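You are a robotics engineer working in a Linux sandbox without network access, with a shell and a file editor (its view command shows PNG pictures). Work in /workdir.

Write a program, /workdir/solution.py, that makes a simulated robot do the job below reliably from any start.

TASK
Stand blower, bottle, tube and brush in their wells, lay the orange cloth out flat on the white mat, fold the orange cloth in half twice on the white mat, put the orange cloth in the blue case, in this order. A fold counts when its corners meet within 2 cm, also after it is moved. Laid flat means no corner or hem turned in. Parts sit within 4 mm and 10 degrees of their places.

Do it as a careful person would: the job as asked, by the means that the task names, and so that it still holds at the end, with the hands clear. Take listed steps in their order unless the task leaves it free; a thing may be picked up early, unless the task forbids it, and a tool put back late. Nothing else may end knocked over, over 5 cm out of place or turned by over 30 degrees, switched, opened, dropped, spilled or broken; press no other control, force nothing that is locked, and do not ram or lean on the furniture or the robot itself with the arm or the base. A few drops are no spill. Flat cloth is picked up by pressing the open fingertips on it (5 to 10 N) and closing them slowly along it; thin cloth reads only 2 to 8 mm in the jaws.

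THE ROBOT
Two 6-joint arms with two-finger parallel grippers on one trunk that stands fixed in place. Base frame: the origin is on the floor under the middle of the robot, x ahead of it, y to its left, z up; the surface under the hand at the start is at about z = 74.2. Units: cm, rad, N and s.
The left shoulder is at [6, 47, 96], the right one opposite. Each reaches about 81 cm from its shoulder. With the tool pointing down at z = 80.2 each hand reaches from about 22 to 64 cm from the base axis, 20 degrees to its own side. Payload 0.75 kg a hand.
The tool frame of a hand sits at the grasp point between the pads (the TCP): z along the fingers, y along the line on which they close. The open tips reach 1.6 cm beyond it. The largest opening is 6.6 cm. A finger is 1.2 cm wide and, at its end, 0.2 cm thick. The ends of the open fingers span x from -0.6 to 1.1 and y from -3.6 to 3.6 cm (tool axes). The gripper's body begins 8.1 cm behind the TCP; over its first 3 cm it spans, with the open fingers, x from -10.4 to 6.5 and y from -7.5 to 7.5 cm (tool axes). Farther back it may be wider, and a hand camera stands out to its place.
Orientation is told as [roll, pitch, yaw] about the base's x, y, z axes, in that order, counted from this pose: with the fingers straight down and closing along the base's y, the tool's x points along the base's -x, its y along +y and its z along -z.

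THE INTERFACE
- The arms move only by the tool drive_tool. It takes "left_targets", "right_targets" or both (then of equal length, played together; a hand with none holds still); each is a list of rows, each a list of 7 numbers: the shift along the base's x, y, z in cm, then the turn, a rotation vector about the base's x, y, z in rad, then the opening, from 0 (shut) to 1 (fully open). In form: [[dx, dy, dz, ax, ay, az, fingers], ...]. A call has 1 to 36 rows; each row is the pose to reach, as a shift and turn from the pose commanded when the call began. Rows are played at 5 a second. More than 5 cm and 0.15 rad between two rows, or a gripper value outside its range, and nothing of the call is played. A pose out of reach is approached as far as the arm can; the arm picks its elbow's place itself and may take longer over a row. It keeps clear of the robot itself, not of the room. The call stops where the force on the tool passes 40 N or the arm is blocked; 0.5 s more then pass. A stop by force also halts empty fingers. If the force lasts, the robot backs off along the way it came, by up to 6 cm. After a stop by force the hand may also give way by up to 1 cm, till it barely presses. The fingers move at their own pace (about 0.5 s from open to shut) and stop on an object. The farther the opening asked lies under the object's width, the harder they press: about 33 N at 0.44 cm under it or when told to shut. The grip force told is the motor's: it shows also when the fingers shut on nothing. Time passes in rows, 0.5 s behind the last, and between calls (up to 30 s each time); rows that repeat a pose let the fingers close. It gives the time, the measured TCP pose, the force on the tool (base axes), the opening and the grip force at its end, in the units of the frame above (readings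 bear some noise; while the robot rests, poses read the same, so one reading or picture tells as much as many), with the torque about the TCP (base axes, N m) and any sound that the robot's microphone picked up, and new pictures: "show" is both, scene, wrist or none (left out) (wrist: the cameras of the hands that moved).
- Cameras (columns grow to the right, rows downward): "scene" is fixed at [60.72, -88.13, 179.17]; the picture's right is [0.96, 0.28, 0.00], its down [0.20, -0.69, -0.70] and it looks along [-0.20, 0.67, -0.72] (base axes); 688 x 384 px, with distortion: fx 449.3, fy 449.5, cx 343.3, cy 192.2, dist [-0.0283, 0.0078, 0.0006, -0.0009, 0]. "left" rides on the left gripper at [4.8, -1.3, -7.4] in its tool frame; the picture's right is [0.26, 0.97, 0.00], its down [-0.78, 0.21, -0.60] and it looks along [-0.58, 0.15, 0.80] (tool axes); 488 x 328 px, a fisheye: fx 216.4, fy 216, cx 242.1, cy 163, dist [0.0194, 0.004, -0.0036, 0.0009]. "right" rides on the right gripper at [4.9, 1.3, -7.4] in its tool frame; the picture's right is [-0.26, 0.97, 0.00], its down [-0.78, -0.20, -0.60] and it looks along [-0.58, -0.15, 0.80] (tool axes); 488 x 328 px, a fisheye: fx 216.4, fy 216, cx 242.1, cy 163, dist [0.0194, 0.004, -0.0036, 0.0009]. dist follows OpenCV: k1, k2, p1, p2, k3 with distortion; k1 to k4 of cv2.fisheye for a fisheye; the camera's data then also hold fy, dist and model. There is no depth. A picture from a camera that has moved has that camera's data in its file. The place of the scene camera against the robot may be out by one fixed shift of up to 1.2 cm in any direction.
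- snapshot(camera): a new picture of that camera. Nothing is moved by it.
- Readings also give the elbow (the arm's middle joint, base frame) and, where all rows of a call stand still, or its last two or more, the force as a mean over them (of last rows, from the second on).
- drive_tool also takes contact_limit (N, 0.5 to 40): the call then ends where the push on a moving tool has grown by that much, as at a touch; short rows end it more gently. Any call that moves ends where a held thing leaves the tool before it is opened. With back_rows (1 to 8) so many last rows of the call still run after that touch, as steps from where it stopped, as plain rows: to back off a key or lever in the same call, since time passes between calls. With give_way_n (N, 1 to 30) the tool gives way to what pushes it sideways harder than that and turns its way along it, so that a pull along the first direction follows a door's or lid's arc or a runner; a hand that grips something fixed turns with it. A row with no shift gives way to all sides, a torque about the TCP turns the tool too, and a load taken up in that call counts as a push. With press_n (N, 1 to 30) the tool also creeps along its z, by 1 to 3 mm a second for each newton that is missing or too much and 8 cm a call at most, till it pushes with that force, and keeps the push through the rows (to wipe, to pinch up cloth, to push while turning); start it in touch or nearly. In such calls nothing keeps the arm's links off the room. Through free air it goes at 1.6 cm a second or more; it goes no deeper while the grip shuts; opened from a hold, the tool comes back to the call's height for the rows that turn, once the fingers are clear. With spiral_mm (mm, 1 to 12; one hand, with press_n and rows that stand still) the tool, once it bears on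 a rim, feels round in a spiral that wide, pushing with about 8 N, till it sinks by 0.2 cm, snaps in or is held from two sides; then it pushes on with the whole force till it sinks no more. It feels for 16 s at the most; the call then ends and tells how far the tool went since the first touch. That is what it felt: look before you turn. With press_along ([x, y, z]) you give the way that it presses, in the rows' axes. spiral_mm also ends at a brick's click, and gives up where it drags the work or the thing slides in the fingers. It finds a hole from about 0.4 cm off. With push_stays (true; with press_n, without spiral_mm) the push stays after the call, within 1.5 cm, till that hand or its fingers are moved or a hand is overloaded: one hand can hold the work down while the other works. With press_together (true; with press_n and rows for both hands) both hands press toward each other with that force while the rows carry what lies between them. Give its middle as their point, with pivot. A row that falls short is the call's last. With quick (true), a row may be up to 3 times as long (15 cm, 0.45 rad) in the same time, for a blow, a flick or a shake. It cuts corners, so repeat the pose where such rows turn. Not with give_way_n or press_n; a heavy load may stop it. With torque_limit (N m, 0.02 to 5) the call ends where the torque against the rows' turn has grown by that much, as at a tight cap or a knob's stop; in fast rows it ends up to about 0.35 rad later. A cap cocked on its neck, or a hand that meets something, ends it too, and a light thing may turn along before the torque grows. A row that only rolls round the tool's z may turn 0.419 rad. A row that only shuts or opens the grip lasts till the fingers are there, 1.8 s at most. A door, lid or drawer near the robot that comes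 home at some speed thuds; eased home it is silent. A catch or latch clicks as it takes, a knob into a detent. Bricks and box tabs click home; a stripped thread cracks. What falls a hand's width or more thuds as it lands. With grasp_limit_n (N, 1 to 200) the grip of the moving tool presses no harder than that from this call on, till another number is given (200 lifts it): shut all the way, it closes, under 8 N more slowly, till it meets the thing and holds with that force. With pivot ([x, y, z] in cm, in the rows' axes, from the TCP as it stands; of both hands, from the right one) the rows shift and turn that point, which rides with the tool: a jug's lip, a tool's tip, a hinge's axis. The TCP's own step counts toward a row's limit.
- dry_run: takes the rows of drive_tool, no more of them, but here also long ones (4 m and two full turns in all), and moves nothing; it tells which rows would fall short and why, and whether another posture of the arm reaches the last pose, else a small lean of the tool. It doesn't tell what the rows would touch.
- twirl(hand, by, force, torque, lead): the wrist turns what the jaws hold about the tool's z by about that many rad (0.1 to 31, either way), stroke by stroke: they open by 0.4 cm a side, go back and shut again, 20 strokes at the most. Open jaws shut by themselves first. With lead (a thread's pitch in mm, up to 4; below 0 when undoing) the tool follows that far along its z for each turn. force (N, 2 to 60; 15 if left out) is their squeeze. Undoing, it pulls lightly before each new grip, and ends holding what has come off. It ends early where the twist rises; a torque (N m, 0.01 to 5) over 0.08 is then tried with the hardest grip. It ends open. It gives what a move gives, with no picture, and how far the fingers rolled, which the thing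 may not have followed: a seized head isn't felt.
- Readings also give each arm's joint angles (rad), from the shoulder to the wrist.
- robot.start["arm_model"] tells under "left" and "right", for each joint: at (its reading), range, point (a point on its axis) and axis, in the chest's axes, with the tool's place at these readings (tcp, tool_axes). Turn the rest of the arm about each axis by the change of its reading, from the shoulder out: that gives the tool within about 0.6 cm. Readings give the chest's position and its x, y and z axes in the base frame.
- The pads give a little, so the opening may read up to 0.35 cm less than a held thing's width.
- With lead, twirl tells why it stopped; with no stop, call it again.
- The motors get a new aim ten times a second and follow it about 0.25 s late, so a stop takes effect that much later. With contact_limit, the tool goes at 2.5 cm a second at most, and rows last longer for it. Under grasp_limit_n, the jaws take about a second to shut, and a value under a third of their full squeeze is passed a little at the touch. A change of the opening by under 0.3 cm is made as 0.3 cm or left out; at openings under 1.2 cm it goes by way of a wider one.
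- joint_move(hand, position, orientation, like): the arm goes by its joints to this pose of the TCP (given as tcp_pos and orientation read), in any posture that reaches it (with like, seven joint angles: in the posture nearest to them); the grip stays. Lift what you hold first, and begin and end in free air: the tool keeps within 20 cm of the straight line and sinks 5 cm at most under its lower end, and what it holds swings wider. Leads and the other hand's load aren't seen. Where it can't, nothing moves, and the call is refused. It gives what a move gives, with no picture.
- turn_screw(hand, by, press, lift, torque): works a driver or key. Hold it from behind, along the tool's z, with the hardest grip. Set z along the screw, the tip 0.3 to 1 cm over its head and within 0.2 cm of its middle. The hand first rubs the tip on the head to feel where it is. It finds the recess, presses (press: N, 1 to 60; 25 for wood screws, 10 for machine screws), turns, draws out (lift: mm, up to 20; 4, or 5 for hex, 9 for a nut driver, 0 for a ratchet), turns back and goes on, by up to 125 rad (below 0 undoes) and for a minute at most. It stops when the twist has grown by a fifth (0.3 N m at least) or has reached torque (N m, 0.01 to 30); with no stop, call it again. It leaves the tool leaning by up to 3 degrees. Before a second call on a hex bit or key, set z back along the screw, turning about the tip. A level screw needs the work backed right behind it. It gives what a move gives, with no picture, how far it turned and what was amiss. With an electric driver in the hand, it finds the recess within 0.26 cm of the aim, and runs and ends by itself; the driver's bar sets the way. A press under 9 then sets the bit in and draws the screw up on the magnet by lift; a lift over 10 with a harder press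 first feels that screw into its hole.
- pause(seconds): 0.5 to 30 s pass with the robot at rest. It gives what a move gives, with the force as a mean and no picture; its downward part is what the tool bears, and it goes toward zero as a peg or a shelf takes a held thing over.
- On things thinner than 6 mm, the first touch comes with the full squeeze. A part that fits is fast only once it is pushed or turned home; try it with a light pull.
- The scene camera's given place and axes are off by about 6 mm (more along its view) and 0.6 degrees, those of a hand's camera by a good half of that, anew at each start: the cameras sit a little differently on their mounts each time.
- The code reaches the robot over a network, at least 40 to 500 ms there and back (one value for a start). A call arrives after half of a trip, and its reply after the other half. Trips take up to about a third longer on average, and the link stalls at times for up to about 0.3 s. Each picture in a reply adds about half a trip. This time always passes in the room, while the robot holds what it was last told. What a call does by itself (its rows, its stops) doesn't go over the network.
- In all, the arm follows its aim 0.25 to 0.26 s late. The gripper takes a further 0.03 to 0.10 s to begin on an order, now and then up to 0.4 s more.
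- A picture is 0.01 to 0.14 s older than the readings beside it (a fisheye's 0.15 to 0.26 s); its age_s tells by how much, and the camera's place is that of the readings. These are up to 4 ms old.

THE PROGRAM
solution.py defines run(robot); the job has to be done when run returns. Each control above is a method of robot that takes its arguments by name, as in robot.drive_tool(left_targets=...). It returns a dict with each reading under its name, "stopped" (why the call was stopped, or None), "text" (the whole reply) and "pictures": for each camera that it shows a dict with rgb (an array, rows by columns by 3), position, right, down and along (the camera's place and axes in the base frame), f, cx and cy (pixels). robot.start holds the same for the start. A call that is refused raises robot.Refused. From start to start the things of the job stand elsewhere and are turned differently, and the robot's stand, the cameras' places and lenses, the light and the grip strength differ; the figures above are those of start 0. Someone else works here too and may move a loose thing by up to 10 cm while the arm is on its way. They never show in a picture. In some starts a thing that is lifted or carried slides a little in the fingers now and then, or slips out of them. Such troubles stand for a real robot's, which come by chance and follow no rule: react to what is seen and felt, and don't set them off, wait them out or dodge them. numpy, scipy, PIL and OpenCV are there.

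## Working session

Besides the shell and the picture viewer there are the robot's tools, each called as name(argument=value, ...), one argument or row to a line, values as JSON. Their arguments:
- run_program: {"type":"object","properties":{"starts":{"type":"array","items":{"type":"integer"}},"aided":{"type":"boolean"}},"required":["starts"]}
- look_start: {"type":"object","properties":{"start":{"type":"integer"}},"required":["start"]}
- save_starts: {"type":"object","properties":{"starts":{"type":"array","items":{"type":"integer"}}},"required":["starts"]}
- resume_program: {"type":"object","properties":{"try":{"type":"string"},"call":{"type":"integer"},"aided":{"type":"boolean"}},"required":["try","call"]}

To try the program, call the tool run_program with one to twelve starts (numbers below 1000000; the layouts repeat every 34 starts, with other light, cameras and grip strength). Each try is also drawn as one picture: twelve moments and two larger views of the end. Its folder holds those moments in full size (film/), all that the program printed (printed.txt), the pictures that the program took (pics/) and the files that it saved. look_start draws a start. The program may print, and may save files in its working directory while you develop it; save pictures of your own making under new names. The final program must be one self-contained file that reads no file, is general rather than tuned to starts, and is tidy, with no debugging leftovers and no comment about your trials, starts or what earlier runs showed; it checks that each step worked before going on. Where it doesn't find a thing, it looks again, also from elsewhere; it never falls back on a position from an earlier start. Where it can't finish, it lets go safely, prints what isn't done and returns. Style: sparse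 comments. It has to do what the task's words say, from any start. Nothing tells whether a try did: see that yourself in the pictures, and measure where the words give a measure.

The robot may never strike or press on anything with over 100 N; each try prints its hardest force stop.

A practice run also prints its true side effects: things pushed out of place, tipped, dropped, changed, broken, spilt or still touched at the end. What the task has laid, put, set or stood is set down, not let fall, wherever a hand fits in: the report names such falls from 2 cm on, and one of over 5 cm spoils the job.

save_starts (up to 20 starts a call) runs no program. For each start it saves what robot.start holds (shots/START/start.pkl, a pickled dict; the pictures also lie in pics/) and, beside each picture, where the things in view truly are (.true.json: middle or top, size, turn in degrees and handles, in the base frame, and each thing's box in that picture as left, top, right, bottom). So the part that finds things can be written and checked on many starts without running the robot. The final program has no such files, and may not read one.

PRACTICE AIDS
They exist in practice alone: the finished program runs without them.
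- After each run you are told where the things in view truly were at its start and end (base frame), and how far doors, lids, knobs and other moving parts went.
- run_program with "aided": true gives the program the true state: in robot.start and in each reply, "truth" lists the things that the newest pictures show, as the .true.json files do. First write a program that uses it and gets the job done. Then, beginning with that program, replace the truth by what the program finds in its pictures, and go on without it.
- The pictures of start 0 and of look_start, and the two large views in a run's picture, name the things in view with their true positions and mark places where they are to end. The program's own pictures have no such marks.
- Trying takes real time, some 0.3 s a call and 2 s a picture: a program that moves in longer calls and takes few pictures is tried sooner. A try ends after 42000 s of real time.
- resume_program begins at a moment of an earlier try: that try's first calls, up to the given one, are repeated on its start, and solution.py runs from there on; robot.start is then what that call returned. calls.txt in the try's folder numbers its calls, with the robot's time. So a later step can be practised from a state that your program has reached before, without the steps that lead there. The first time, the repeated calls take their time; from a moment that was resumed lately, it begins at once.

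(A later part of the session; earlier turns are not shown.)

```bash
cd /workdir && ./show.sh 131 132 133 134
```

```text
== runs/131_start87
SEEN 0 VARIANT {}
  down [-0.04  0.14 -3.22 74.38 11.4 ]
  pinched  0:(-10.1 16.9 0.1) 1:(-9.6 17.1 0.1) 2:(-11.2 -11.3 1.2) 3:(-11.3 -11.5 0.2) max 28.7 [0.68, 6.6] R (-12.9 -43.8 26.5) L (-4.6 14.4 0.2) top 76.2
  down     0:(-10.8 -4.6 0.8) 1:(-10.7 -4.6 1.0) 2:(-11.1 -11.3 1.2) 3:(-11.3 -11.5 0.2) max 7.0 [0.68, 6.6] R (-12.9 -43.8 26.5) L (-5.1 -6.5 1.2) top 77.1
  open     0:(-10.8 -4.5 0.8) 1:(-11.1 -4.8 1.6) 2:(-11.1 -11.3 1.3) 3:(-11.3 -11.5 0.2) max 7.0 [1.96, 6.6] R (-12.9 -43.8 26.5) L (-5.2 -6.7 1.2) top 77.1
  swept    0:(-11.3 -8.1 3.2) 1:(-11.6 -10.8 1.9) 2:(-11.2 -11.3 1.2) 3:(-11.3 -11.5 0.2) max 4.5 [1.96, 6.6] R (-12.9 -43.8 26.5) L (-5.1 -8.5 1.0) top 77.5
  swept    0:(-11.3 -9.5 3.1) 1:(-11.7 -11.6 1.3) 2:(-11.2 -11.6 0.7) 3:(-11.4 -11.6 0.2) max 3.6 [1.96, 6.6] R (-12.9 -43.8 26.5) L (-5.0 -10.2 1.0) top 77.3
  swept    0:(-11.6 -11.5 2.9) 1:(-12.0 -13.4 1.4) 2:(-11.6 -13.4 0.7) 3:(-11.7 -13.4 0.2) max 3.3 [1.96, 6.6] R (-12.9 -43.8 26.5) L (-5.3 -12.2 0.8) top 77.1
  FOLDED   0:(-12.1 -12.7 1.3) 1:(-12.1 -13.5 0.6) 2:(-11.6 -13.4 0.3) 3:(-11.7 -13.4 0.1) max 1.4 [1.96, 6.6] R (-12.9 -43.8 26.5) L (-5.4 -11.9 6.2) top 75.8
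   sides [15.04 14.42 14.65 14.48] [0.28 0.37 0.52 0.35] 0.24 pairs [1.06 0.59 0.22 1.45 1.32 0.65]
== runs/132_start87
SEEN 0 VARIANT {'flap': 4.0, 'al': 7}
  down [-0.17  0.12 -3.5  74.37 11.4 ]
  pinched  0:(-9.9 17.1 0.1) 1:(-9.4 17.3 0.2) 2:(-11.1 -11.5 1.2) 3:(-11.3 -11.6 0.2) max 29.0 [0.75, 6.6] R (-12.8 -43.8 26.6) L (-3.9 14.0 0.1) top 75.8
  down     0:(-10.0 -2.2 0.8) 1:(-10.3 -2.6 1.3) 2:(-11.1 -11.5 1.2) 3:(-11.3 -11.7 0.2) max 9.6 [0.75, 6.6] R (-12.8 -43.8 26.6) L (-4.6 -5.6 0.7) top 77.3
  open     0:(-9.9 -2.2 0.8) 1:(-10.4 -2.8 1.4) 2:(-11.1 -11.6 1.2) 3:(-11.3 -11.7 0.2) max 9.6 [1.96, 6.6] R (-12.8 -43.8 26.6) L (-4.5 -5.8 0.6) top 77.1
  swept    0:(-9.7 -3.7 0.8) 1:(-10.2 -4.3 1.6) 2:(-10.9 -12.7 1.2) 3:(-11.1 -12.8 0.2) max 9.2 [1.97, 6.6] R (-12.8 -43.8 26.6) L (-4.4 -7.7 0.9) top 77.8
  swept    0:(-9.6 -5.1 0.7) 1:(-10.2 -5.8 1.5) 2:(-10.8 -13.0 1.3) 3:(-11.1 -13.0 0.2) max 8.1 [1.97, 6.6] R (-12.8 -43.8 26.6) L (-4.4 -9.3 1.0) top 78.0
  swept    0:(-9.3 -9.2 4.7) 1:(-11.1 -13.8 2.5) 2:(-10.9 -13.5 0.8) 3:(-11.1 -13.5 0.2) max 6.5 [1.96, 6.6] R (-12.8 -43.8 26.6) L (-4.4 -11.7 1.8) top 78.9
  FOLDED   0:(-9.6 -9.7 4.8) 1:(-11.3 -14.7 0.6) 2:(-10.9 -13.6 0.2) 3:(-11.1 -13.5 0.1) max 6.7 [1.96, 6.6] R (-12.8 -43.8 26.6) L (-4.9 -11.1 7.0) top 79.0
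   sides [14.93 14.13 14.79 14.65] [0.41 0.73 0.27 0.3 ] 0.2 pairs [6.75 1.24 0.24 6.23 6.17 1.32]
== runs/133_start87
SEEN 0 VARIANT {'flap': 2.7, 'short': 0.2, 'sweep': 4}
  down [ 0.03 -0.01 -3.63 74.41 13.7 ]
  pinched  0:(-8.8 16.6 2.4) 1:(-7.0 11.6 2.8) 2:(-11.2 -10.7 1.2) 3:(-11.3 -11.0 0.2) max 27.8 [0.26, 6.6] R (-12.9 -43.8 26.5) L (-5.1 15.5 0.3) top 77.0
  down     0:(-10.0 -9.5 2.5) 1:(-8.6 -12.6 2.0) 2:(-11.2 -11.0 0.4) 3:(-11.3 -11.0 0.2) max 3.6 [0.26, 6.6] R (-12.9 -43.8 26.5) L (-5.0 -9.2 1.6) top 80.9
  open     0:(-9.3 -10.4 3.2) 1:(-9.9 -12.7 2.4) 2:(-11.2 -11.0 0.4) 3:(-11.3 -11.1 0.2) max 3.7 [1.99, 6.6] R (-12.9 -43.8 26.5) L (-4.9 -9.2 1.2) top 80.0
  swept    0:(-9.2 -12.0 1.3) 1:(-10.2 -13.4 1.1) 2:(-11.2 -11.1 0.3) 3:(-11.3 -11.1 0.1) max 2.7 [2.01, 6.6] R (-12.9 -43.8 26.5) L (-4.8 -10.3 0.7) top 79.7
  swept    0:(-9.5 -12.9 1.1) 1:(-10.4 -14.1 0.8) 2:(-11.1 -11.7 0.3) 3:(-11.3 -11.7 0.1) max 2.7 [1.99, 6.6] R (-12.9 -43.8 26.5) L (-4.8 -11.7 0.9) top 79.5
  swept    0:(-10.1 -14.0 0.7) 1:(-11.1 -14.8 0.4) 2:(-11.2 -12.1 0.3) 3:(-11.3 -12.1 0.1) max 2.7 [1.99, 6.6] R (-12.9 -43.8 26.5) L (-4.9 -13.3 1.2) top 75.9
  FOLDED   0:(-10.1 -14.0 0.7) 1:(-11.1 -14.8 0.4) 2:(-11.2 -12.1 0.3) 3:(-11.3 -12.1 0.1) max 2.7 [1.99, 6.6] R (-12.9 -43.8 26.5) L (-5.2 -12.9 6.6) top 75.9
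   sides [14.44 15.58 14.73 16.34] [0.6  0.22 0.17 0.43] 0.22 pairs [1.32 2.7  0.22 2.33 2.23 2.72]
== runs/134_start87
SEEN 0 VARIANT {'f': 'hang'}
  down [-0.11 -0.17  3.4  74.37  9.9 ]
  pinched  0:(-11.4 16.8 0.1) 1:(-11.2 16.8 0.3) 2:(-9.2 -11.3 3.2) 3:(-8.0 -11.6 0.1) max 28.6 [6.6, 0.26] R (-4.4 -8.6 0.2) L (-12.9 32.1 26.7) top 77.4
  hang     0:(-12.3 -13.7 2.2) 1:(-12.2 -13.4 2.1) 2:(-10.1 -17.0 30.9) 3:(-7.5 -18.6 27.0) max 29.1 [6.6, 0.26] R (-4.3 -15.6 28.3) L (-12.9 32.1 26.7) top 105.1
  touch    0:(-11.5 -14.9 0.2) 1:(-11.4 -12.5 0.1) 2:(-9.9 -11.9 25.4) 3:(-7.2 -13.1 21.9) max 25.4 [6.6, 0.26] R (-4.1 -10.1 23.1) L (-12.9 32.1 26.7) top 99.6
  laid     0:(-11.6 -13.8 0.1) 1:(-11.5 -12.4 0.1) 2:(-9.4 0.7 11.9) 3:(-6.2 1.6 8.3) max 18.8 [6.6, 0.26] R (-4.0 3.7 11.1) L (-12.9 32.1 26.7) top 86.8
  corner [-11.31 -13.87]
  corner [-11.41 -13.95]
  corner [-11.39 -13.91]
  down     0:(-11.5 -13.9 0.1) 1:(-11.5 -12.4 0.1) 2:(-10.2 -12.4 3.5) 3:(-8.6 -12.9 0.7) max 3.9 [6.6, 0.26] R (-4.7 -10.1 1.5) L (-12.9 32.1 26.7) top 77.7
  FOLDED   0:(-11.8 -17.8 0.2) 1:(-12.2 -16.0 0.1) 2:(-9.9 -14.4 2.5) 3:(-9.2 -15.9 0.6) max 4.5 [6.6, 4.83] R (-4.8 -12.6 3.7) L (-12.9 32.1 26.7) top 76.9
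   sides [14.46 14.41 15.03 16.57] [0.9  0.67 0.44 0.81] 0.5 pairs [1.85 3.69 2.52 3.24 4.52 3.04]
```

View /workdir/v/a.png

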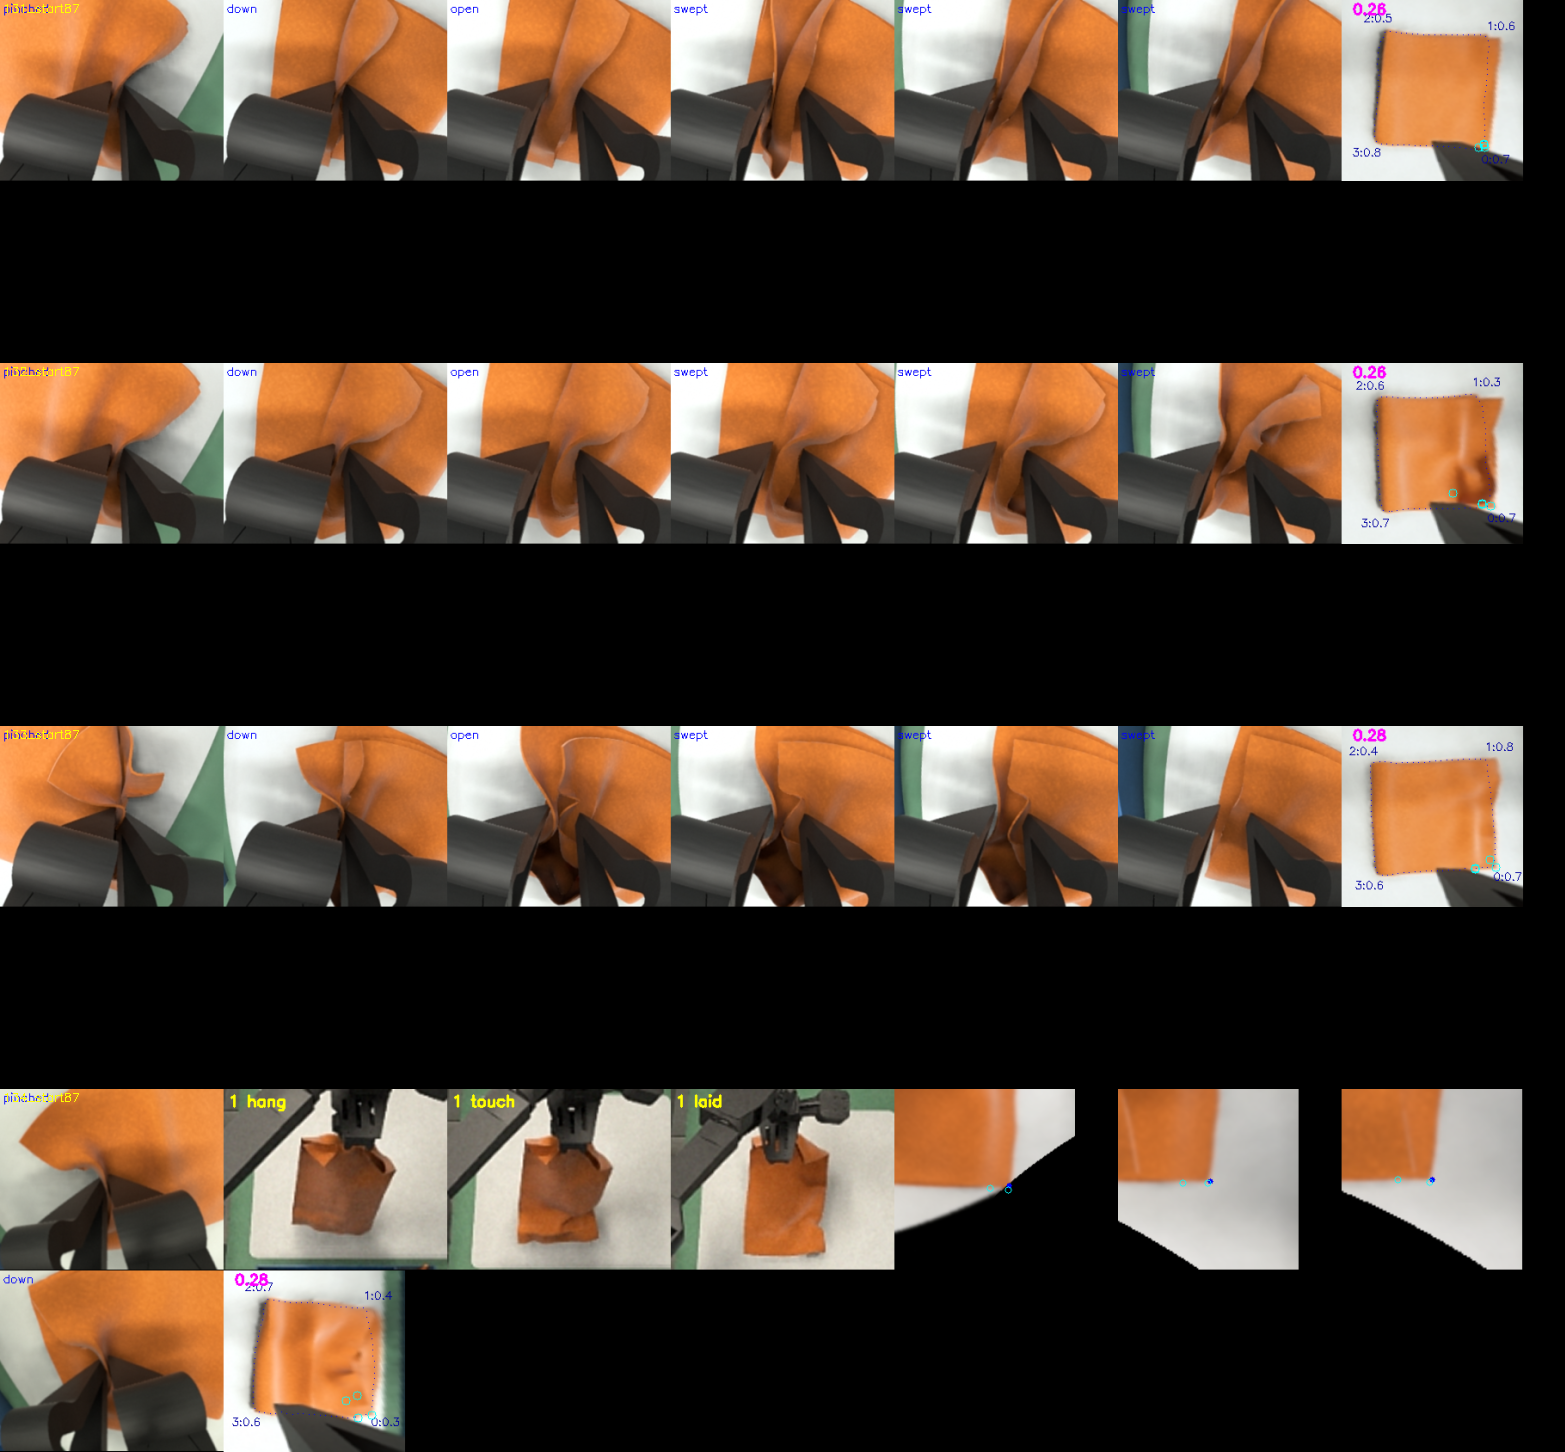

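```bash
cd /workdir && sed -i 's/| cut -c1-190/| sed -E "s, R \\([^)]*\\),,"| cut -c1-190/' show.sh && sed -i "s/sheet(SNAPS,'sheet.png',7,.86)/sheet(SNAPS[:-1]+SNAPS[-1:],'sheet.png',8,.86)/" e65.py && ./build.sh e65.py && echo '[{"flap":2.3,"short":0.6,"sweep":2.4,"low":1.3,"dx":0.3},{"flap":2.7,"short":0.8,"sweep":2.7,"low":1.3,"dx":0.3},{"flap":2.7,"short":0.8,"sweep":2.7,"low":1.3,"dx":0.3,"al":4.5},{"flap":3.1,"short":1.0,"sweep":3.3,"low":1.3,"dx":0.3,"al":4.5}]' > queue.json
```

```text
(no output)
```

resume_program(
  try="118_start87",
  call=366,
  aided=true,
)

```text
start 87: the program ran to its end; ended at 620 s after 26 calls; force stops 0; side effects: none; picture: runs/135_start87/film.png
truly, at the start (base frame, cm): black air blower middle [51.4, 39.2, 79.4], turned -174.0 degrees; white spray bottle middle [42.5, 44.8, 79.1], turned 87.0 degrees; yellow swab tube middle [43.1, 33.6, 78.2], turned -69.0 degrees; red keyboard brush middle [61.8, 29.5, 78.6], turned -78.0 degrees; orange cloth middle [31.5, 41.8, 76.1], its own corners [[27.1, 40.1, 74.1], [35.9, 37.2, 74.1], [32.4, 35.3, 82.7], [29.9, 56.0, 74.3]], 22% lying open; white mat top [43.5, 6.0, 74.2], turned -90.0 degrees; blue case top [37.0, -27.5, 74.4], turned -90.0 degrees; blue case middle [40.2, -27.5, 75.5], turned -90.0 degrees
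truly, at the end (base frame, cm): black air blower middle [51.6, -19.5, 79.8], turned 100.0 degrees; white spray bottle middle [51.5, -25.9, 79.5], turned 16.0 degrees; yellow swab tube middle [51.6, -31.3, 78.6], turned -112.0 degrees; red keyboard brush middle [51.6, -36.1, 79.0], turned -122.0 degrees; orange cloth middle [38.4, 1.3, 74.9], its own corners [[31.9, -4.2, 74.8], [31.4, -7.0, 74.5], [31.7, -5.4, 74.5], [31.7, -5.5, 74.3]], 26% lying open; white mat top [43.5, 6.0, 74.2], turned -90.0 degrees; blue case top [37.0, -27.5, 74.4], turned -90.0 degrees; blue case middle [40.2, -27.5, 75.5], turned -90.0 degrees
```

resume_program(
  try="118_start87",
  call=366,
  aided=true,
)

```text
start 87: the program ran to its end; ended at 622 s after 29 calls; force stops 0; side effects: none; picture: runs/136_start87/film.png
truly, at the start (base frame, cm): black air blower middle [51.4, 39.2, 79.4], turned -174.0 degrees; white spray bottle middle [42.5, 44.8, 79.1], turned 87.0 degrees; yellow swab tube middle [43.1, 33.6, 78.2], turned -69.0 degrees; red keyboard brush middle [61.8, 29.5, 78.6], turned -78.0 degrees; orange cloth middle [31.5, 41.8, 76.1], its own corners [[27.1, 40.1, 74.1], [35.9, 37.2, 74.1], [32.4, 35.3, 82.7], [29.9, 56.0, 74.3]], 22% lying open; white mat top [43.5, 6.0, 74.2], turned -90.0 degrees; blue case top [37.0, -27.5, 74.4], turned -90.0 degrees; blue case middle [40.2, -27.5, 75.5], turned -90.0 degrees
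truly, at the end (base frame, cm): black air blower middle [51.6, -19.5, 79.8], turned 100.0 degrees; white spray bottle middle [51.5, -25.9, 79.5], turned 16.0 degrees; yellow swab tube middle [51.6, -31.3, 78.6], turned -112.0 degrees; red keyboard brush middle [51.6, -36.1, 79.0], turned -122.0 degrees; orange cloth middle [38.2, 4.2, 74.8], its own corners [[28.7, 11.9, 74.5], [36.1, 1.8, 74.6], [32.4, -5.3, 75.4], [32.2, -5.5, 74.4]], 32% lying open; white mat top [43.5, 6.0, 74.2], turned -90.0 degrees; blue case top [37.0, -27.5, 74.4], turned -90.0 degrees; blue case middle [40.2, -27.5, 75.5], turned -90.0 degrees
```

resume_program(
  try="118_start87",
  call=366,
  aided=true,
)

```text
start 87: the program ran to its end; ended at 615 s after 26 calls; force stops 0; side effects: none; picture: runs/137_start87/film.png
truly, at the start (base frame, cm): black air blower middle [51.4, 39.2, 79.4], turned -174.0 degrees; white spray bottle middle [42.5, 44.8, 79.1], turned 87.0 degrees; yellow swab tube middle [43.1, 33.6, 78.2], turned -69.0 degrees; red keyboard brush middle [61.8, 29.5, 78.6], turned -78.0 degrees; orange cloth middle [31.5, 41.8, 76.1], its own corners [[27.1, 40.1, 74.1], [35.9, 37.2, 74.1], [32.4, 35.3, 82.7], [29.9, 56.0, 74.3]], 22% lying open; white mat top [43.5, 6.0, 74.2], turned -90.0 degrees; blue case top [37.0, -27.5, 74.4], turned -90.0 degrees; blue case middle [40.2, -27.5, 75.5], turned -90.0 degrees
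truly, at the end (base frame, cm): black air blower middle [51.6, -19.5, 79.8], turned 100.0 degrees; white spray bottle middle [51.5, -25.9, 79.5], turned 16.0 degrees; yellow swab tube middle [51.6, -31.3, 78.6], turned -112.0 degrees; red keyboard brush middle [51.6, -36.1, 79.0], turned -122.0 degrees; orange cloth middle [38.8, 1.4, 74.7], its own corners [[31.6, -4.6, 75.3], [31.9, -6.2, 75.2], [32.2, -5.5, 74.5], [32.1, -5.5, 74.3]], 26% lying open; white mat top [43.5, 6.0, 74.2], turned -90.0 degrees; blue case top [37.0, -27.5, 74.4], turned -90.0 degrees; blue case middle [40.2, -27.5, 75.5], turned -90.0 degrees
```

resume_program(
  try="118_start87",
  call=366,
  aided=true,
)

```text
start 87: the program ran to its end; ended at 615 s after 26 calls; force stops 0; side effects: none; picture: runs/138_start87/film.png
truly, at the start (base frame, cm): black air blower middle [51.4, 39.2, 79.4], turned -174.0 degrees; white spray bottle middle [42.5, 44.8, 79.1], turned 87.0 degrees; yellow swab tube middle [43.1, 33.6, 78.2], turned -69.0 degrees; red keyboard brush middle [61.8, 29.5, 78.6], turned -78.0 degrees; orange cloth middle [31.5, 41.8, 76.1], its own corners [[27.1, 40.1, 74.1], [35.9, 37.2, 74.1], [32.4, 35.3, 82.7], [29.9, 56.0, 74.3]], 22% lying open; white mat top [43.5, 6.0, 74.2], turned -90.0 degrees; blue case top [37.0, -27.5, 74.4], turned -90.0 degrees; blue case middle [40.2, -27.5, 75.5], turned -90.0 degrees
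truly, at the end (base frame, cm): black air blower middle [51.6, -19.5, 79.8], turned 100.0 degrees; white spray bottle middle [51.5, -25.9, 79.5], turned 16.0 degrees; yellow swab tube middle [51.6, -31.3, 78.6], turned -112.0 degrees; red keyboard brush middle [51.6, -36.1, 79.0], turned -122.0 degrees; orange cloth middle [38.8, 1.2, 74.6], its own corners [[31.4, -4.7, 75.8], [31.7, -6.0, 75.4], [32.2, -5.5, 74.5], [32.1, -5.6, 74.3]], 26% lying open; white mat top [43.5, 6.0, 74.2], turned -90.0 degrees; blue case top [37.0, -27.5, 74.4], turned -90.0 degrees; blue case middle [40.2, -27.5, 75.5], turned -90.0 degrees
```

```bash
cd /workdir && ./show.sh 135 136 137 138
```

```text
== runs/135_start87
SEEN 0 VARIANT {'flap': 2.3, 'short': 0.6, 'sweep': 2.4, 'low': 1.3, 'dx': 0.3}
  down [-0.23 -0.06 -3.28 74.37 13.4 ]
  pinched  0:(-10.4 16.8 0.1) 1:(-9.6 17.7 1.6) 2:(-11.3 -11.3 1.2) 3:(-11.4 -11.6 0.2) max 29.4 [0.44, 6.6] L (-4.8 15.3 0.5) top 76.5
  down     0:(-11.3 -8.9 2.9) 1:(-10.1 -6.7 3.8) 2:(-11.5 -11.2 1.5) 3:(-11.8 -11.5 0.3) max 6.2 [0.24, 6.6] L (-5.3 -8.7 1.5) top 78.1
  open     0:(-11.5 -9.4 2.0) 1:(-12.2 -8.7 3.2) 2:(-11.6 -11.3 1.1) 3:(-11.8 -11.5 0.2) max 4.1 [2.01, 6.6] L (-5.5 -8.8 1.1) top 78.3
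  swept    0:(-11.5 -9.7 1.9) 1:(-12.0 -12.3 2.3) 2:(-11.7 -11.4 0.5) 3:(-11.8 -11.5 0.2) max 2.7 [2.01, 6.6] L (-5.5 -9.5 1.2) top 78.2
  swept    0:(-11.5 -10.2 1.0) 1:(-12.0 -13.0 0.8) 2:(-11.7 -11.4 0.3) 3:(-11.8 -11.5 0.1) max 2.9 [2.01, 6.6] L (-5.2 -10.4 1.5) top 78.1
  swept    0:(-11.6 -10.2 0.7) 1:(-12.1 -13.0 0.5) 2:(-11.7 -11.4 0.3) 3:(-11.8 -11.5 0.1) max 2.9 [2.01, 6.6] L (-5.6 -11.3 1.4) top 78.0
  FOLDED   0:(-11.6 -10.2 0.6) 1:(-12.1 -13.0 0.3) 2:(-11.8 -11.4 0.3) 3:(-11.8 -11.5 0.1) max 2.9 [2.01, 6.6] L (-5.9 -10.7 6.5) top 78.0
   sides [15.14 12.44 14.99 16.43] [ 0.57 -0.07  0.08  0.64] 0.72 pairs [2.86 1.63 0.22 1.41 1.25 1.54]
== runs/136_start87
SEEN 0 VARIANT {'flap': 2.7, 'short': 0.8, 'sweep': 2.7, 'low': 1.3, 'dx': 0.3}
  down [ 0.01  0.1  -3.08 74.38 13.5 ]
  pinched  0:(-10.6 16.6 0.1) 1:(-9.8 17.2 0.2) 2:(-11.2 -11.2 1.2) 3:(-11.3 -11.5 0.2) max 28.7 [0.48, 6.6] L (-4.7 15.2 0.3) top 76.3
  down     0:(-14.8 5.8 0.3) 1:(-8.3 -4.2 1.1) 2:(-11.2 -11.3 1.2) 3:(-11.3 -11.5 0.2) max 17.7 [0.15, 6.6] L (-5.5 -8.2 0.9) top 77.6
  open     0:(-14.8 5.8 0.3) 1:(-7.6 -4.1 0.4) 2:(-11.1 -11.3 1.2) 3:(-11.3 -11.5 0.2) max 17.7 [2.01, 6.6] L (-5.6 -8.0 0.5) top 77.6
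  swept    0:(-14.8 5.8 0.4) 1:(-7.4 -4.1 0.4) 2:(-11.1 -11.3 1.2) 3:(-11.3 -11.5 0.2) max 17.7 [2.01, 6.6] L (-5.4 -9.0 1.3) top 77.6
  swept    0:(-14.8 5.8 0.4) 1:(-7.4 -4.1 0.4) 2:(-11.1 -11.3 1.2) 3:(-11.3 -11.5 0.2) max 17.7 [2.01, 6.6] L (-5.5 -9.7 1.2) top 77.5
  swept    0:(-14.8 5.9 0.3) 1:(-7.4 -4.2 0.4) 2:(-11.1 -11.3 1.2) 3:(-11.3 -11.5 0.2) max 17.7 [2.01, 6.6] L (-5.6 -10.8 1.5) top 77.5
  FOLDED   0:(-14.8 5.9 0.3) 1:(-7.4 -4.2 0.4) 2:(-11.1 -11.3 1.2) 3:(-11.3 -11.5 0.2) max 17.7 [2.01, 6.6] L (-5.9 -10.4 7.0) top 77.5
   sides [13.98 14.17 17.24 21.25] [0.04 0.12 0.08 1.3 ] 0.56 pairs [12.52  8.05  1.04 17.75 17.62  8.28]
== runs/137_start87
SEEN 0 VARIANT {'flap': 2.7, 'short': 0.8, 'sweep': 2.7, 'low': 1.3, 'dx': 0.3, 'al': 4.5}
  down [-0.14  0.09 -3.1  74.34 11.8 ]
  pinched  0:(-10.5 16.5 0.5) 1:(-9.2 16.8 2.3) 2:(-11.3 -11.3 1.2) 3:(-11.4 -11.5 0.2) max 28.5 [0.71, 6.6] L (-6.4 15.1 0.4) top 76.8
  down     0:(-10.9 -6.8 2.9) 1:(-10.1 -6.3 3.0) 2:(-11.2 -11.3 1.4) 3:(-11.3 -11.5 0.2) max 6.0 [0.24, 6.6] L (-7.1 -8.3 1.8) top 78.0
  open     0:(-11.6 -8.5 3.0) 1:(-11.7 -9.8 3.0) 2:(-11.3 -11.5 0.7) 3:(-11.4 -11.6 0.1) max 4.2 [1.96, 6.6] L (-7.1 -8.5 1.4) top 78.1
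  swept    0:(-11.6 -9.1 2.5) 1:(-11.6 -10.9 2.4) 2:(-11.3 -11.4 0.7) 3:(-11.4 -11.5 0.1) max 3.4 [1.96, 6.6] L (-7.2 -9.0 1.0) top 78.0
  swept    0:(-11.6 -10.0 1.7) 1:(-11.5 -11.7 1.9) 2:(-11.2 -11.5 0.8) 3:(-11.4 -11.6 0.1) max 2.3 [1.96, 6.6] L (-6.9 -10.3 1.3) top 78.0
  swept    0:(-11.7 -10.6 1.2) 1:(-11.5 -12.2 1.0) 2:(-11.3 -11.5 0.3) 3:(-11.4 -11.5 0.1) max 1.6 [1.96, 6.6] L (-7.0 -11.3 1.5) top 79.6
  FOLDED   0:(-11.9 -10.6 1.1) 1:(-11.6 -12.2 1.0) 2:(-11.3 -11.5 0.3) 3:(-11.4 -11.5 0.1) max 1.6 [1.96, 6.6] L (-7.6 -10.4 6.2) top 76.4
   sides [14.87 14.64 14.83 14.48] [0.34 0.84 0.66 0.35] 0.32 pairs [1.63 1.03 0.22 1.44 1.35 1.16]
== runs/138_start87
SEEN 0 VARIANT {'flap': 3.1, 'short': 1.0, 'sweep': 3.3, 'low': 1.3, 'dx': 0.3, 'al': 4.5}
  down [-0.16 -0.19 -3.57 74.38 12.9 ]
  pinched  0:(-10.2 16.3 0.1) 1:(-9.7 16.4 0.2) 2:(-11.2 -11.4 1.2) 3:(-11.3 -11.6 0.2) max 28.0 [0.44, 6.6] L (-6.4 14.4 0.2) top 76.7
  down     0:(-11.3 -6.0 1.5) 1:(-10.8 -5.8 1.8) 2:(-11.2 -11.4 1.4) 3:(-11.3 -11.6 0.2) max 6.0 [0.44, 6.6] L (-7.1 -7.5 1.5) top 78.4
  open     0:(-11.9 -7.3 3.2) 1:(-11.7 -7.4 3.6) 2:(-11.2 -11.4 1.3) 3:(-11.3 -11.6 0.2) max 5.4 [1.99, 6.6] L (-7.1 -7.5 1.4) top 78.5
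  swept    0:(-11.9 -8.1 3.1) 1:(-11.8 -8.4 3.5) 2:(-11.2 -11.4 1.3) 3:(-11.3 -11.6 0.2) max 4.6 [1.99, 6.6] L (-7.0 -8.6 1.1) top 78.7
  swept    0:(-11.9 -9.9 2.5) 1:(-11.6 -11.0 2.8) 2:(-11.2 -11.4 1.1) 3:(-11.3 -11.6 0.2) max 2.9 [1.99, 6.6] L (-7.0 -9.6 1.0) top 77.0
  swept    0:(-12.1 -10.7 1.6) 1:(-11.8 -12.0 1.2) 2:(-11.3 -11.5 0.3) 3:(-11.4 -11.6 0.1) max 1.9 [1.99, 6.6] L (-7.2 -10.8 1.1) top 76.1
  FOLDED   0:(-12.1 -10.7 1.6) 1:(-11.8 -12.0 1.2) 2:(-11.3 -11.5 0.3) 3:(-11.4 -11.6 0.1) max 1.9 [1.99, 6.6] L (-7.3 -10.5 6.9) top 76.1
   sides [15.1  14.66 14.75 13.86] [0.13 0.67 0.56 0.24] 0.31 pairs [1.39 1.14 0.24 1.88 1.72 1.24]
```

View /workdir/v/a.png

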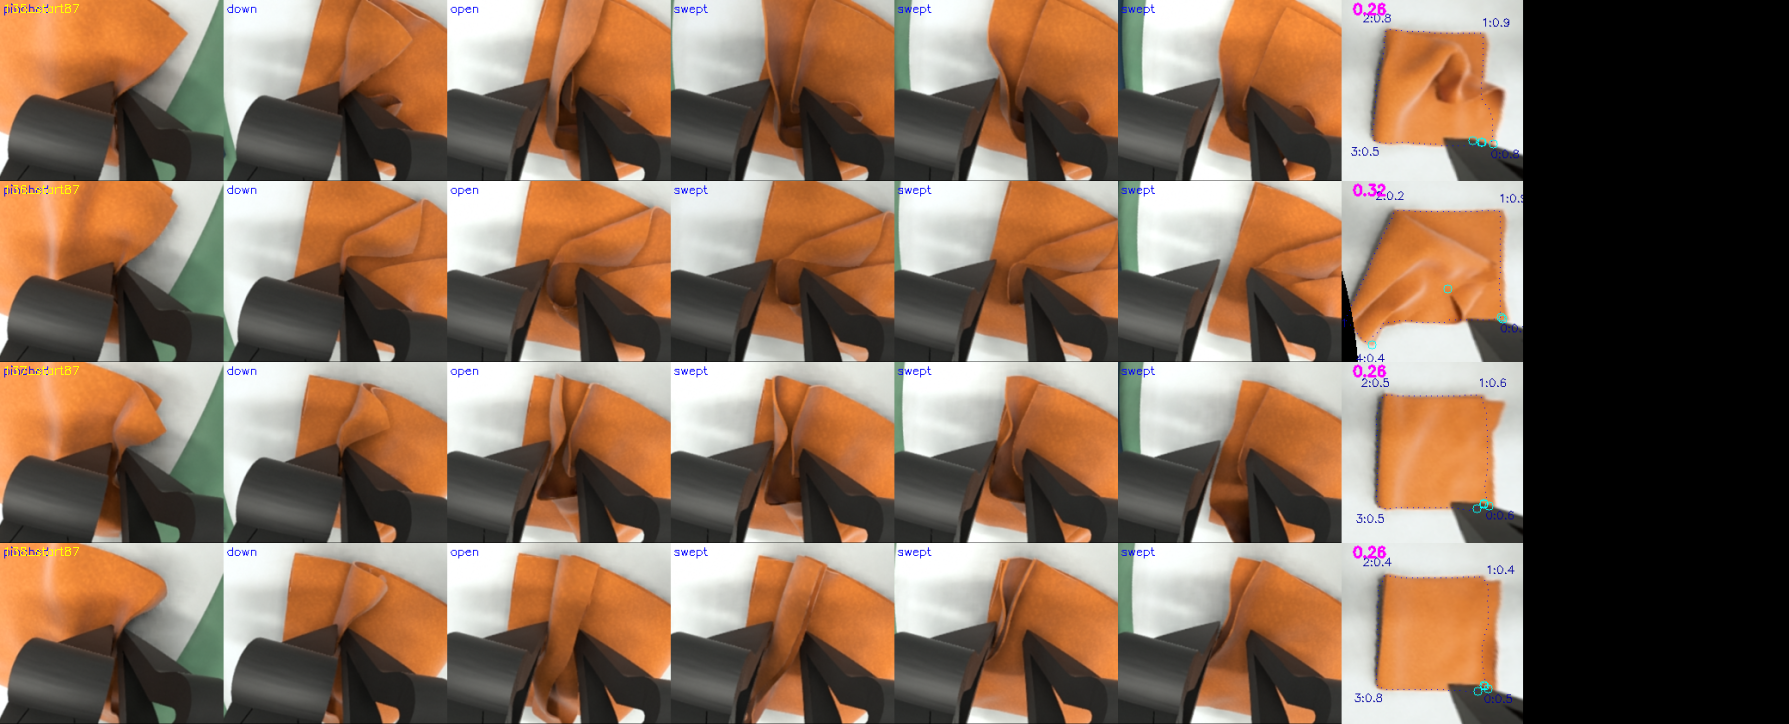

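```bash
cd /workdir && cp -r src src_bak13 && cat ed.py && python3 - <<'EOF'
from ed import *
f='src/g_fold.py'
s=open(f).read()
a=s.index('SCOOP = 0.8'); b=s.index('class Folder')
s=s[:a]+s[b:]
s=s.replace('V.get("inset", 0.8)','0.8')
a=s.index('    def corner_near'); b=s.index('    def in_case')
s=s[:a]+'''    def take_edge(self, arm, loose, closed, along, flap, thickness):
        """Takes an open edge this far along from its loose corners: the outer finger pushes all layers up against the inner one."""
        way, width = unit(closed - loose), flap + 1.3
        inward = arm.side * np.cross(way, UP)
        grip = Grip(loose + along * way + (flap - width / 2) * inward, bearing(way) + np.pi / 2, width, width / 2 * inward,
                    slope=-0.06 * arm.side)
        if not self.can_take(arm, grip):
            raise OutOfReach("the cloth's edge is out of reach")
        self.hover({arm: grip})
        self.pinch({arm: grip}, press=5, squeeze=200, thickness=thickness)
        tell(self, "pinched"); wide(self, "pinched", arm)  #D
        return grip, inward

    def second_fold(self, outline):
        """The left hand carries the half's left end over to the right one, and strokes the edge down there."""
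        arm, (near_right, far_right, far_left, near_left) = self.left, outline.quad()
        grip, way = self.take_edge(arm, near_left, far_left, 5.8, 3.4, 0.2)
        first, last = at_height(arm.tip, MAT_Z + 0.3), near_right + 6.6 * unit(far_right - near_right) - 5 * way + 1.2 * UP
        self.cloth_at = last - 2.5 * way

        def poses(points):
            return [arm.leaning(point, grip.closing, np.outer(np.linspace(0, 0.9, 90), way))[0] for point in points]

        self.follow({arm: poses(first + (1 - np.cos(angle)) / 2 * (last - first) + 9 * np.sin(angle) * UP
                                for angle in np.linspace(0.1, np.pi, 26))})
        tell(self, "down"); wide(self, "down", arm); log("  lean", arm.pose[1][:, 2])  #D
        self.fingers({arm: 0.3}, grasp_limit_n=200)
        self.follow({arm: [(p + abs(R[2, 1]) * UP, R) for p, R in poses(last + run * way for run in range(1, 6))]})
        tell(self, "swept"); wide(self, "swept", arm)  #D
        self.lift_off([arm])
        tell(self, "FOLDED")  #D

'''+s[b:]
a=s.index('        arm, edge, back = self.right'); b=s.index('        tell(self, "raised")')
s=s[:a]+'''        arm, (loose, closed, _, _), back = self.right, outline.quad(), self.case.R[:, 1]
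        flap, along = ((4.0, 6.2), (4.5, 7.0), (4.2, 5.5))[self.misses % 3]
        grip, inward = self.take_edge(arm, loose, closed, along, flap, 0.25)
        pinched = arm.pose
        self.draw({arm: [(arm.tip + 3 * inward + 5 * UP, grip.closing)]}, step=1.2, rest=3, leans={arm: 0.25 * inward})
        view = self.look(arm)
        beneath = [loose + x * unit(closed - loose) + y * inward for x in range(0, 8) for y in (2, 2.5, 3)]
'''+s[b:]
s=s.replace('''        self.release(dict.fromkeys(grips, 4 * way))
''','''        self.release(dict.fromkeys(grips, 4 * way))
        self.creased, self.misses = False, 0
''')
s=s.replace('''snap(self, "creased")  #D
        self.lift_off(grips)
''','''snap(self, "creased")  #D
        self.lift_off(grips)
        self.creased = True
''')
s=s.replace('''class Folder(Spreader):
''','''class Folder(Spreader):
    def __init__(self, robot):
        super().__init__(robot)
        self.creased = False

''')
open(f,'w').write(s)
f='src/h_job.py'
s=open(f).read()
s=s.replace('''        if folds and outline.is_folded(folds):
            return (self.second_fold, 2) if folds == 1 else (self.stow, 2)
''','''        if folds == 2 and outline.is_folded(2):
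            return self.stow, 2
        if folds == 1 and outline.is_folded(1):
            return (self.second_fold, 2) if self.creased else (self.crease, 1)
''')
open(f,'w').write(s)
EOF
grep -n "on_lower_finger\|SCOOP\|Edge(" src/*.py; sed -n 160,203p dev.py | cut -c1-220; sed -n 405,412p dev.py | cut -c1-220
```

```text
def sub(f,a,b,n=1):
    f='/workdir/'+f; s=open(f).read(); assert s.count(a)==n,(f,a,s.count(a)); open(f,'w').write(s.replace(a,b))
def cut(f,a,b,new):
    f='/workdir/'+f; s=open(f).read(); i=s.index(a); j=s.index(b,i) if b else len(s); open(f,'w').write(s[:i]+new+s[j:])
def record(cls,robot,body):
    c=cls(robot) if isinstance(cls,type) else cls; c0=Rig.look; shots=[]
    def look(self,arm):
        v=c0(self,arm); v.truth=self.reading.get('truth'); v.t=self.reading['t']; shots.append(v); return v
    Rig.look=look
    call0=Rig.call; n=[0]
    def call(self,tool,**k):
        r=call0(self,tool,**k); n[0]+=1
        m=truth(self,'mat')
        if m and self.mat is not None and hasattr(self,'calibrated') and not hasattr(self,'off'): self.off=self.mat.centre-m['top']
        if r.get('stopped') and 'contact_limit' not in k: log('STOP',n[0],r['stopped'])
        return r
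    Rig.call=call; Rig.ncalls=n
    f0=Rig.follow
    def follow(self,paths,*a,**k):
        if len(getattr(self,'packed',[]))==4:
            B=self.obstacles(); who=[f.name for f in traceback.extract_stack()[-5:-1]]
            if self.right in paths:
                g=min((norm((p+HAND_BALLS[:,:3]@R.T)[:,None]-B[:,:3])-HAND_BALLS[:,3:]-B[:,3]).min() for p,R in paths[self.right])
                if g<2: log('NEAR items',float(g),*who)
            N=len(next(iter(paths.values()))); P={a:paths.get(a,[a.pose]*N) for a in self.arms}
            g=min(arms_gap({a:P[a][i] for a in P}) for i in range(N))
            if g<.5: log('NEAR arms',float(g),*who)
        return f0(self,paths,*a,**k)
    Rig.follow=follow
    try: body(c)
    except Exception as ex:
        log('FAILED',c.reading['t'],traceback.format_exc()[-600:]); print('FAILED',repr(ex))
    dump(shots,'shots')
def overlay(v,it,f,axis=UP,h=None,size=380):
    R=axes_about(axis); P,O,C=it.outline((v.p-f)@R); P=f+P@R.T; ok,px,n=v.edges(P,O@R.T,C,3); uv=v.project(P)
    m=(uv.max(0)+uv.min(0))/2; h=h or max(25,np.ptp(uv,axis=0).max()*.6); S=size/2/h
    im=cv2.warpAffine(v.rgb,np.array([[S,0,-S*(m[0]-h)],[0,S,-S*(m[1]-h)]],float),(size,size),flags=cv2.INTER_CUBIC)
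    for u,o,p in zip(uv,ok,px):
        cv2.circle(im,tuple(map(int,(u-m+h)*S)),1,(0,0,255) if o else (255,0,0),-1)
        if o: cv2.circle(im,tuple(map(int,(p-m+h)*S)),1,(255,255,0),-1)
    return im
NOTES=[]
def note(c,o):
    t=truth(c,'cloth'); own=np.array(t['own_corners'])+getattr(c,'off',0) if t else None
    NOTES.append(dict(views=o.views,centre=o.centre,own=own,t=c.reading['t'],open=t and t['lies_open'],top=t and t['top_z'],mat=c.mat))
    dump(NOTES[-1],'note%02d'%(len(NOTES)-1))
    log('SEEN',len(NOTES)-1,c.reading['t'],'area',round(o.area),o.whole,t and (t['lies_open'],t['top_z']),
        ' '.join(f"{i}:{v.score:.2f}"+('*%d'%norm(own-v.point).argmin() if t and norm(own-v.point).min()<1.2 else '') for i,v in enumerate(o.vertices)))
def wide(c,tag,arm,n=6):
    im=c.look(arm).rgb[0:250,90:400]; im=cv2.resize(im,(260,210),interpolation=cv2.INTER_AREA); cv2.putText(im,tag,(3,14),0,.45,(0,0,255),1); SNAPS.append(im); sheet(SNAPS,'sheet.png',n,1)
def snap(c,tag,*arms):
    v=c.scene(); t=truth(c,'cloth'); p=np.array(t['centre']) if t else c.cloth_at
    u=v.project(p).astype(int); im=cv2.copyMakeBorder(v.rgb,100,100,100,100,0)[u[1]+45:u[1]+150,u[0]+35:u[0]+165]
    im=cv2.resize(im,(260,210),interpolation=cv2.INTER_CUBIC); cv2.putText(im,f'{len(NOTES)} {tag}',(5,20),0,.6,(255,255,0),2); SNAPS.append(im); sheet(SNAPS,"sheet.png",6,1)
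    for a in arms: wide(c,tag,a)
V={}
```

```bash
cd /workdir && sed -i 's/^ROUNDS=18/ROUNDS=22/' full.py && ./build.sh full.py && df -h /workdir | tail -1
```

```text
/dev/vda        252G  4.0G   78G   5% /
```

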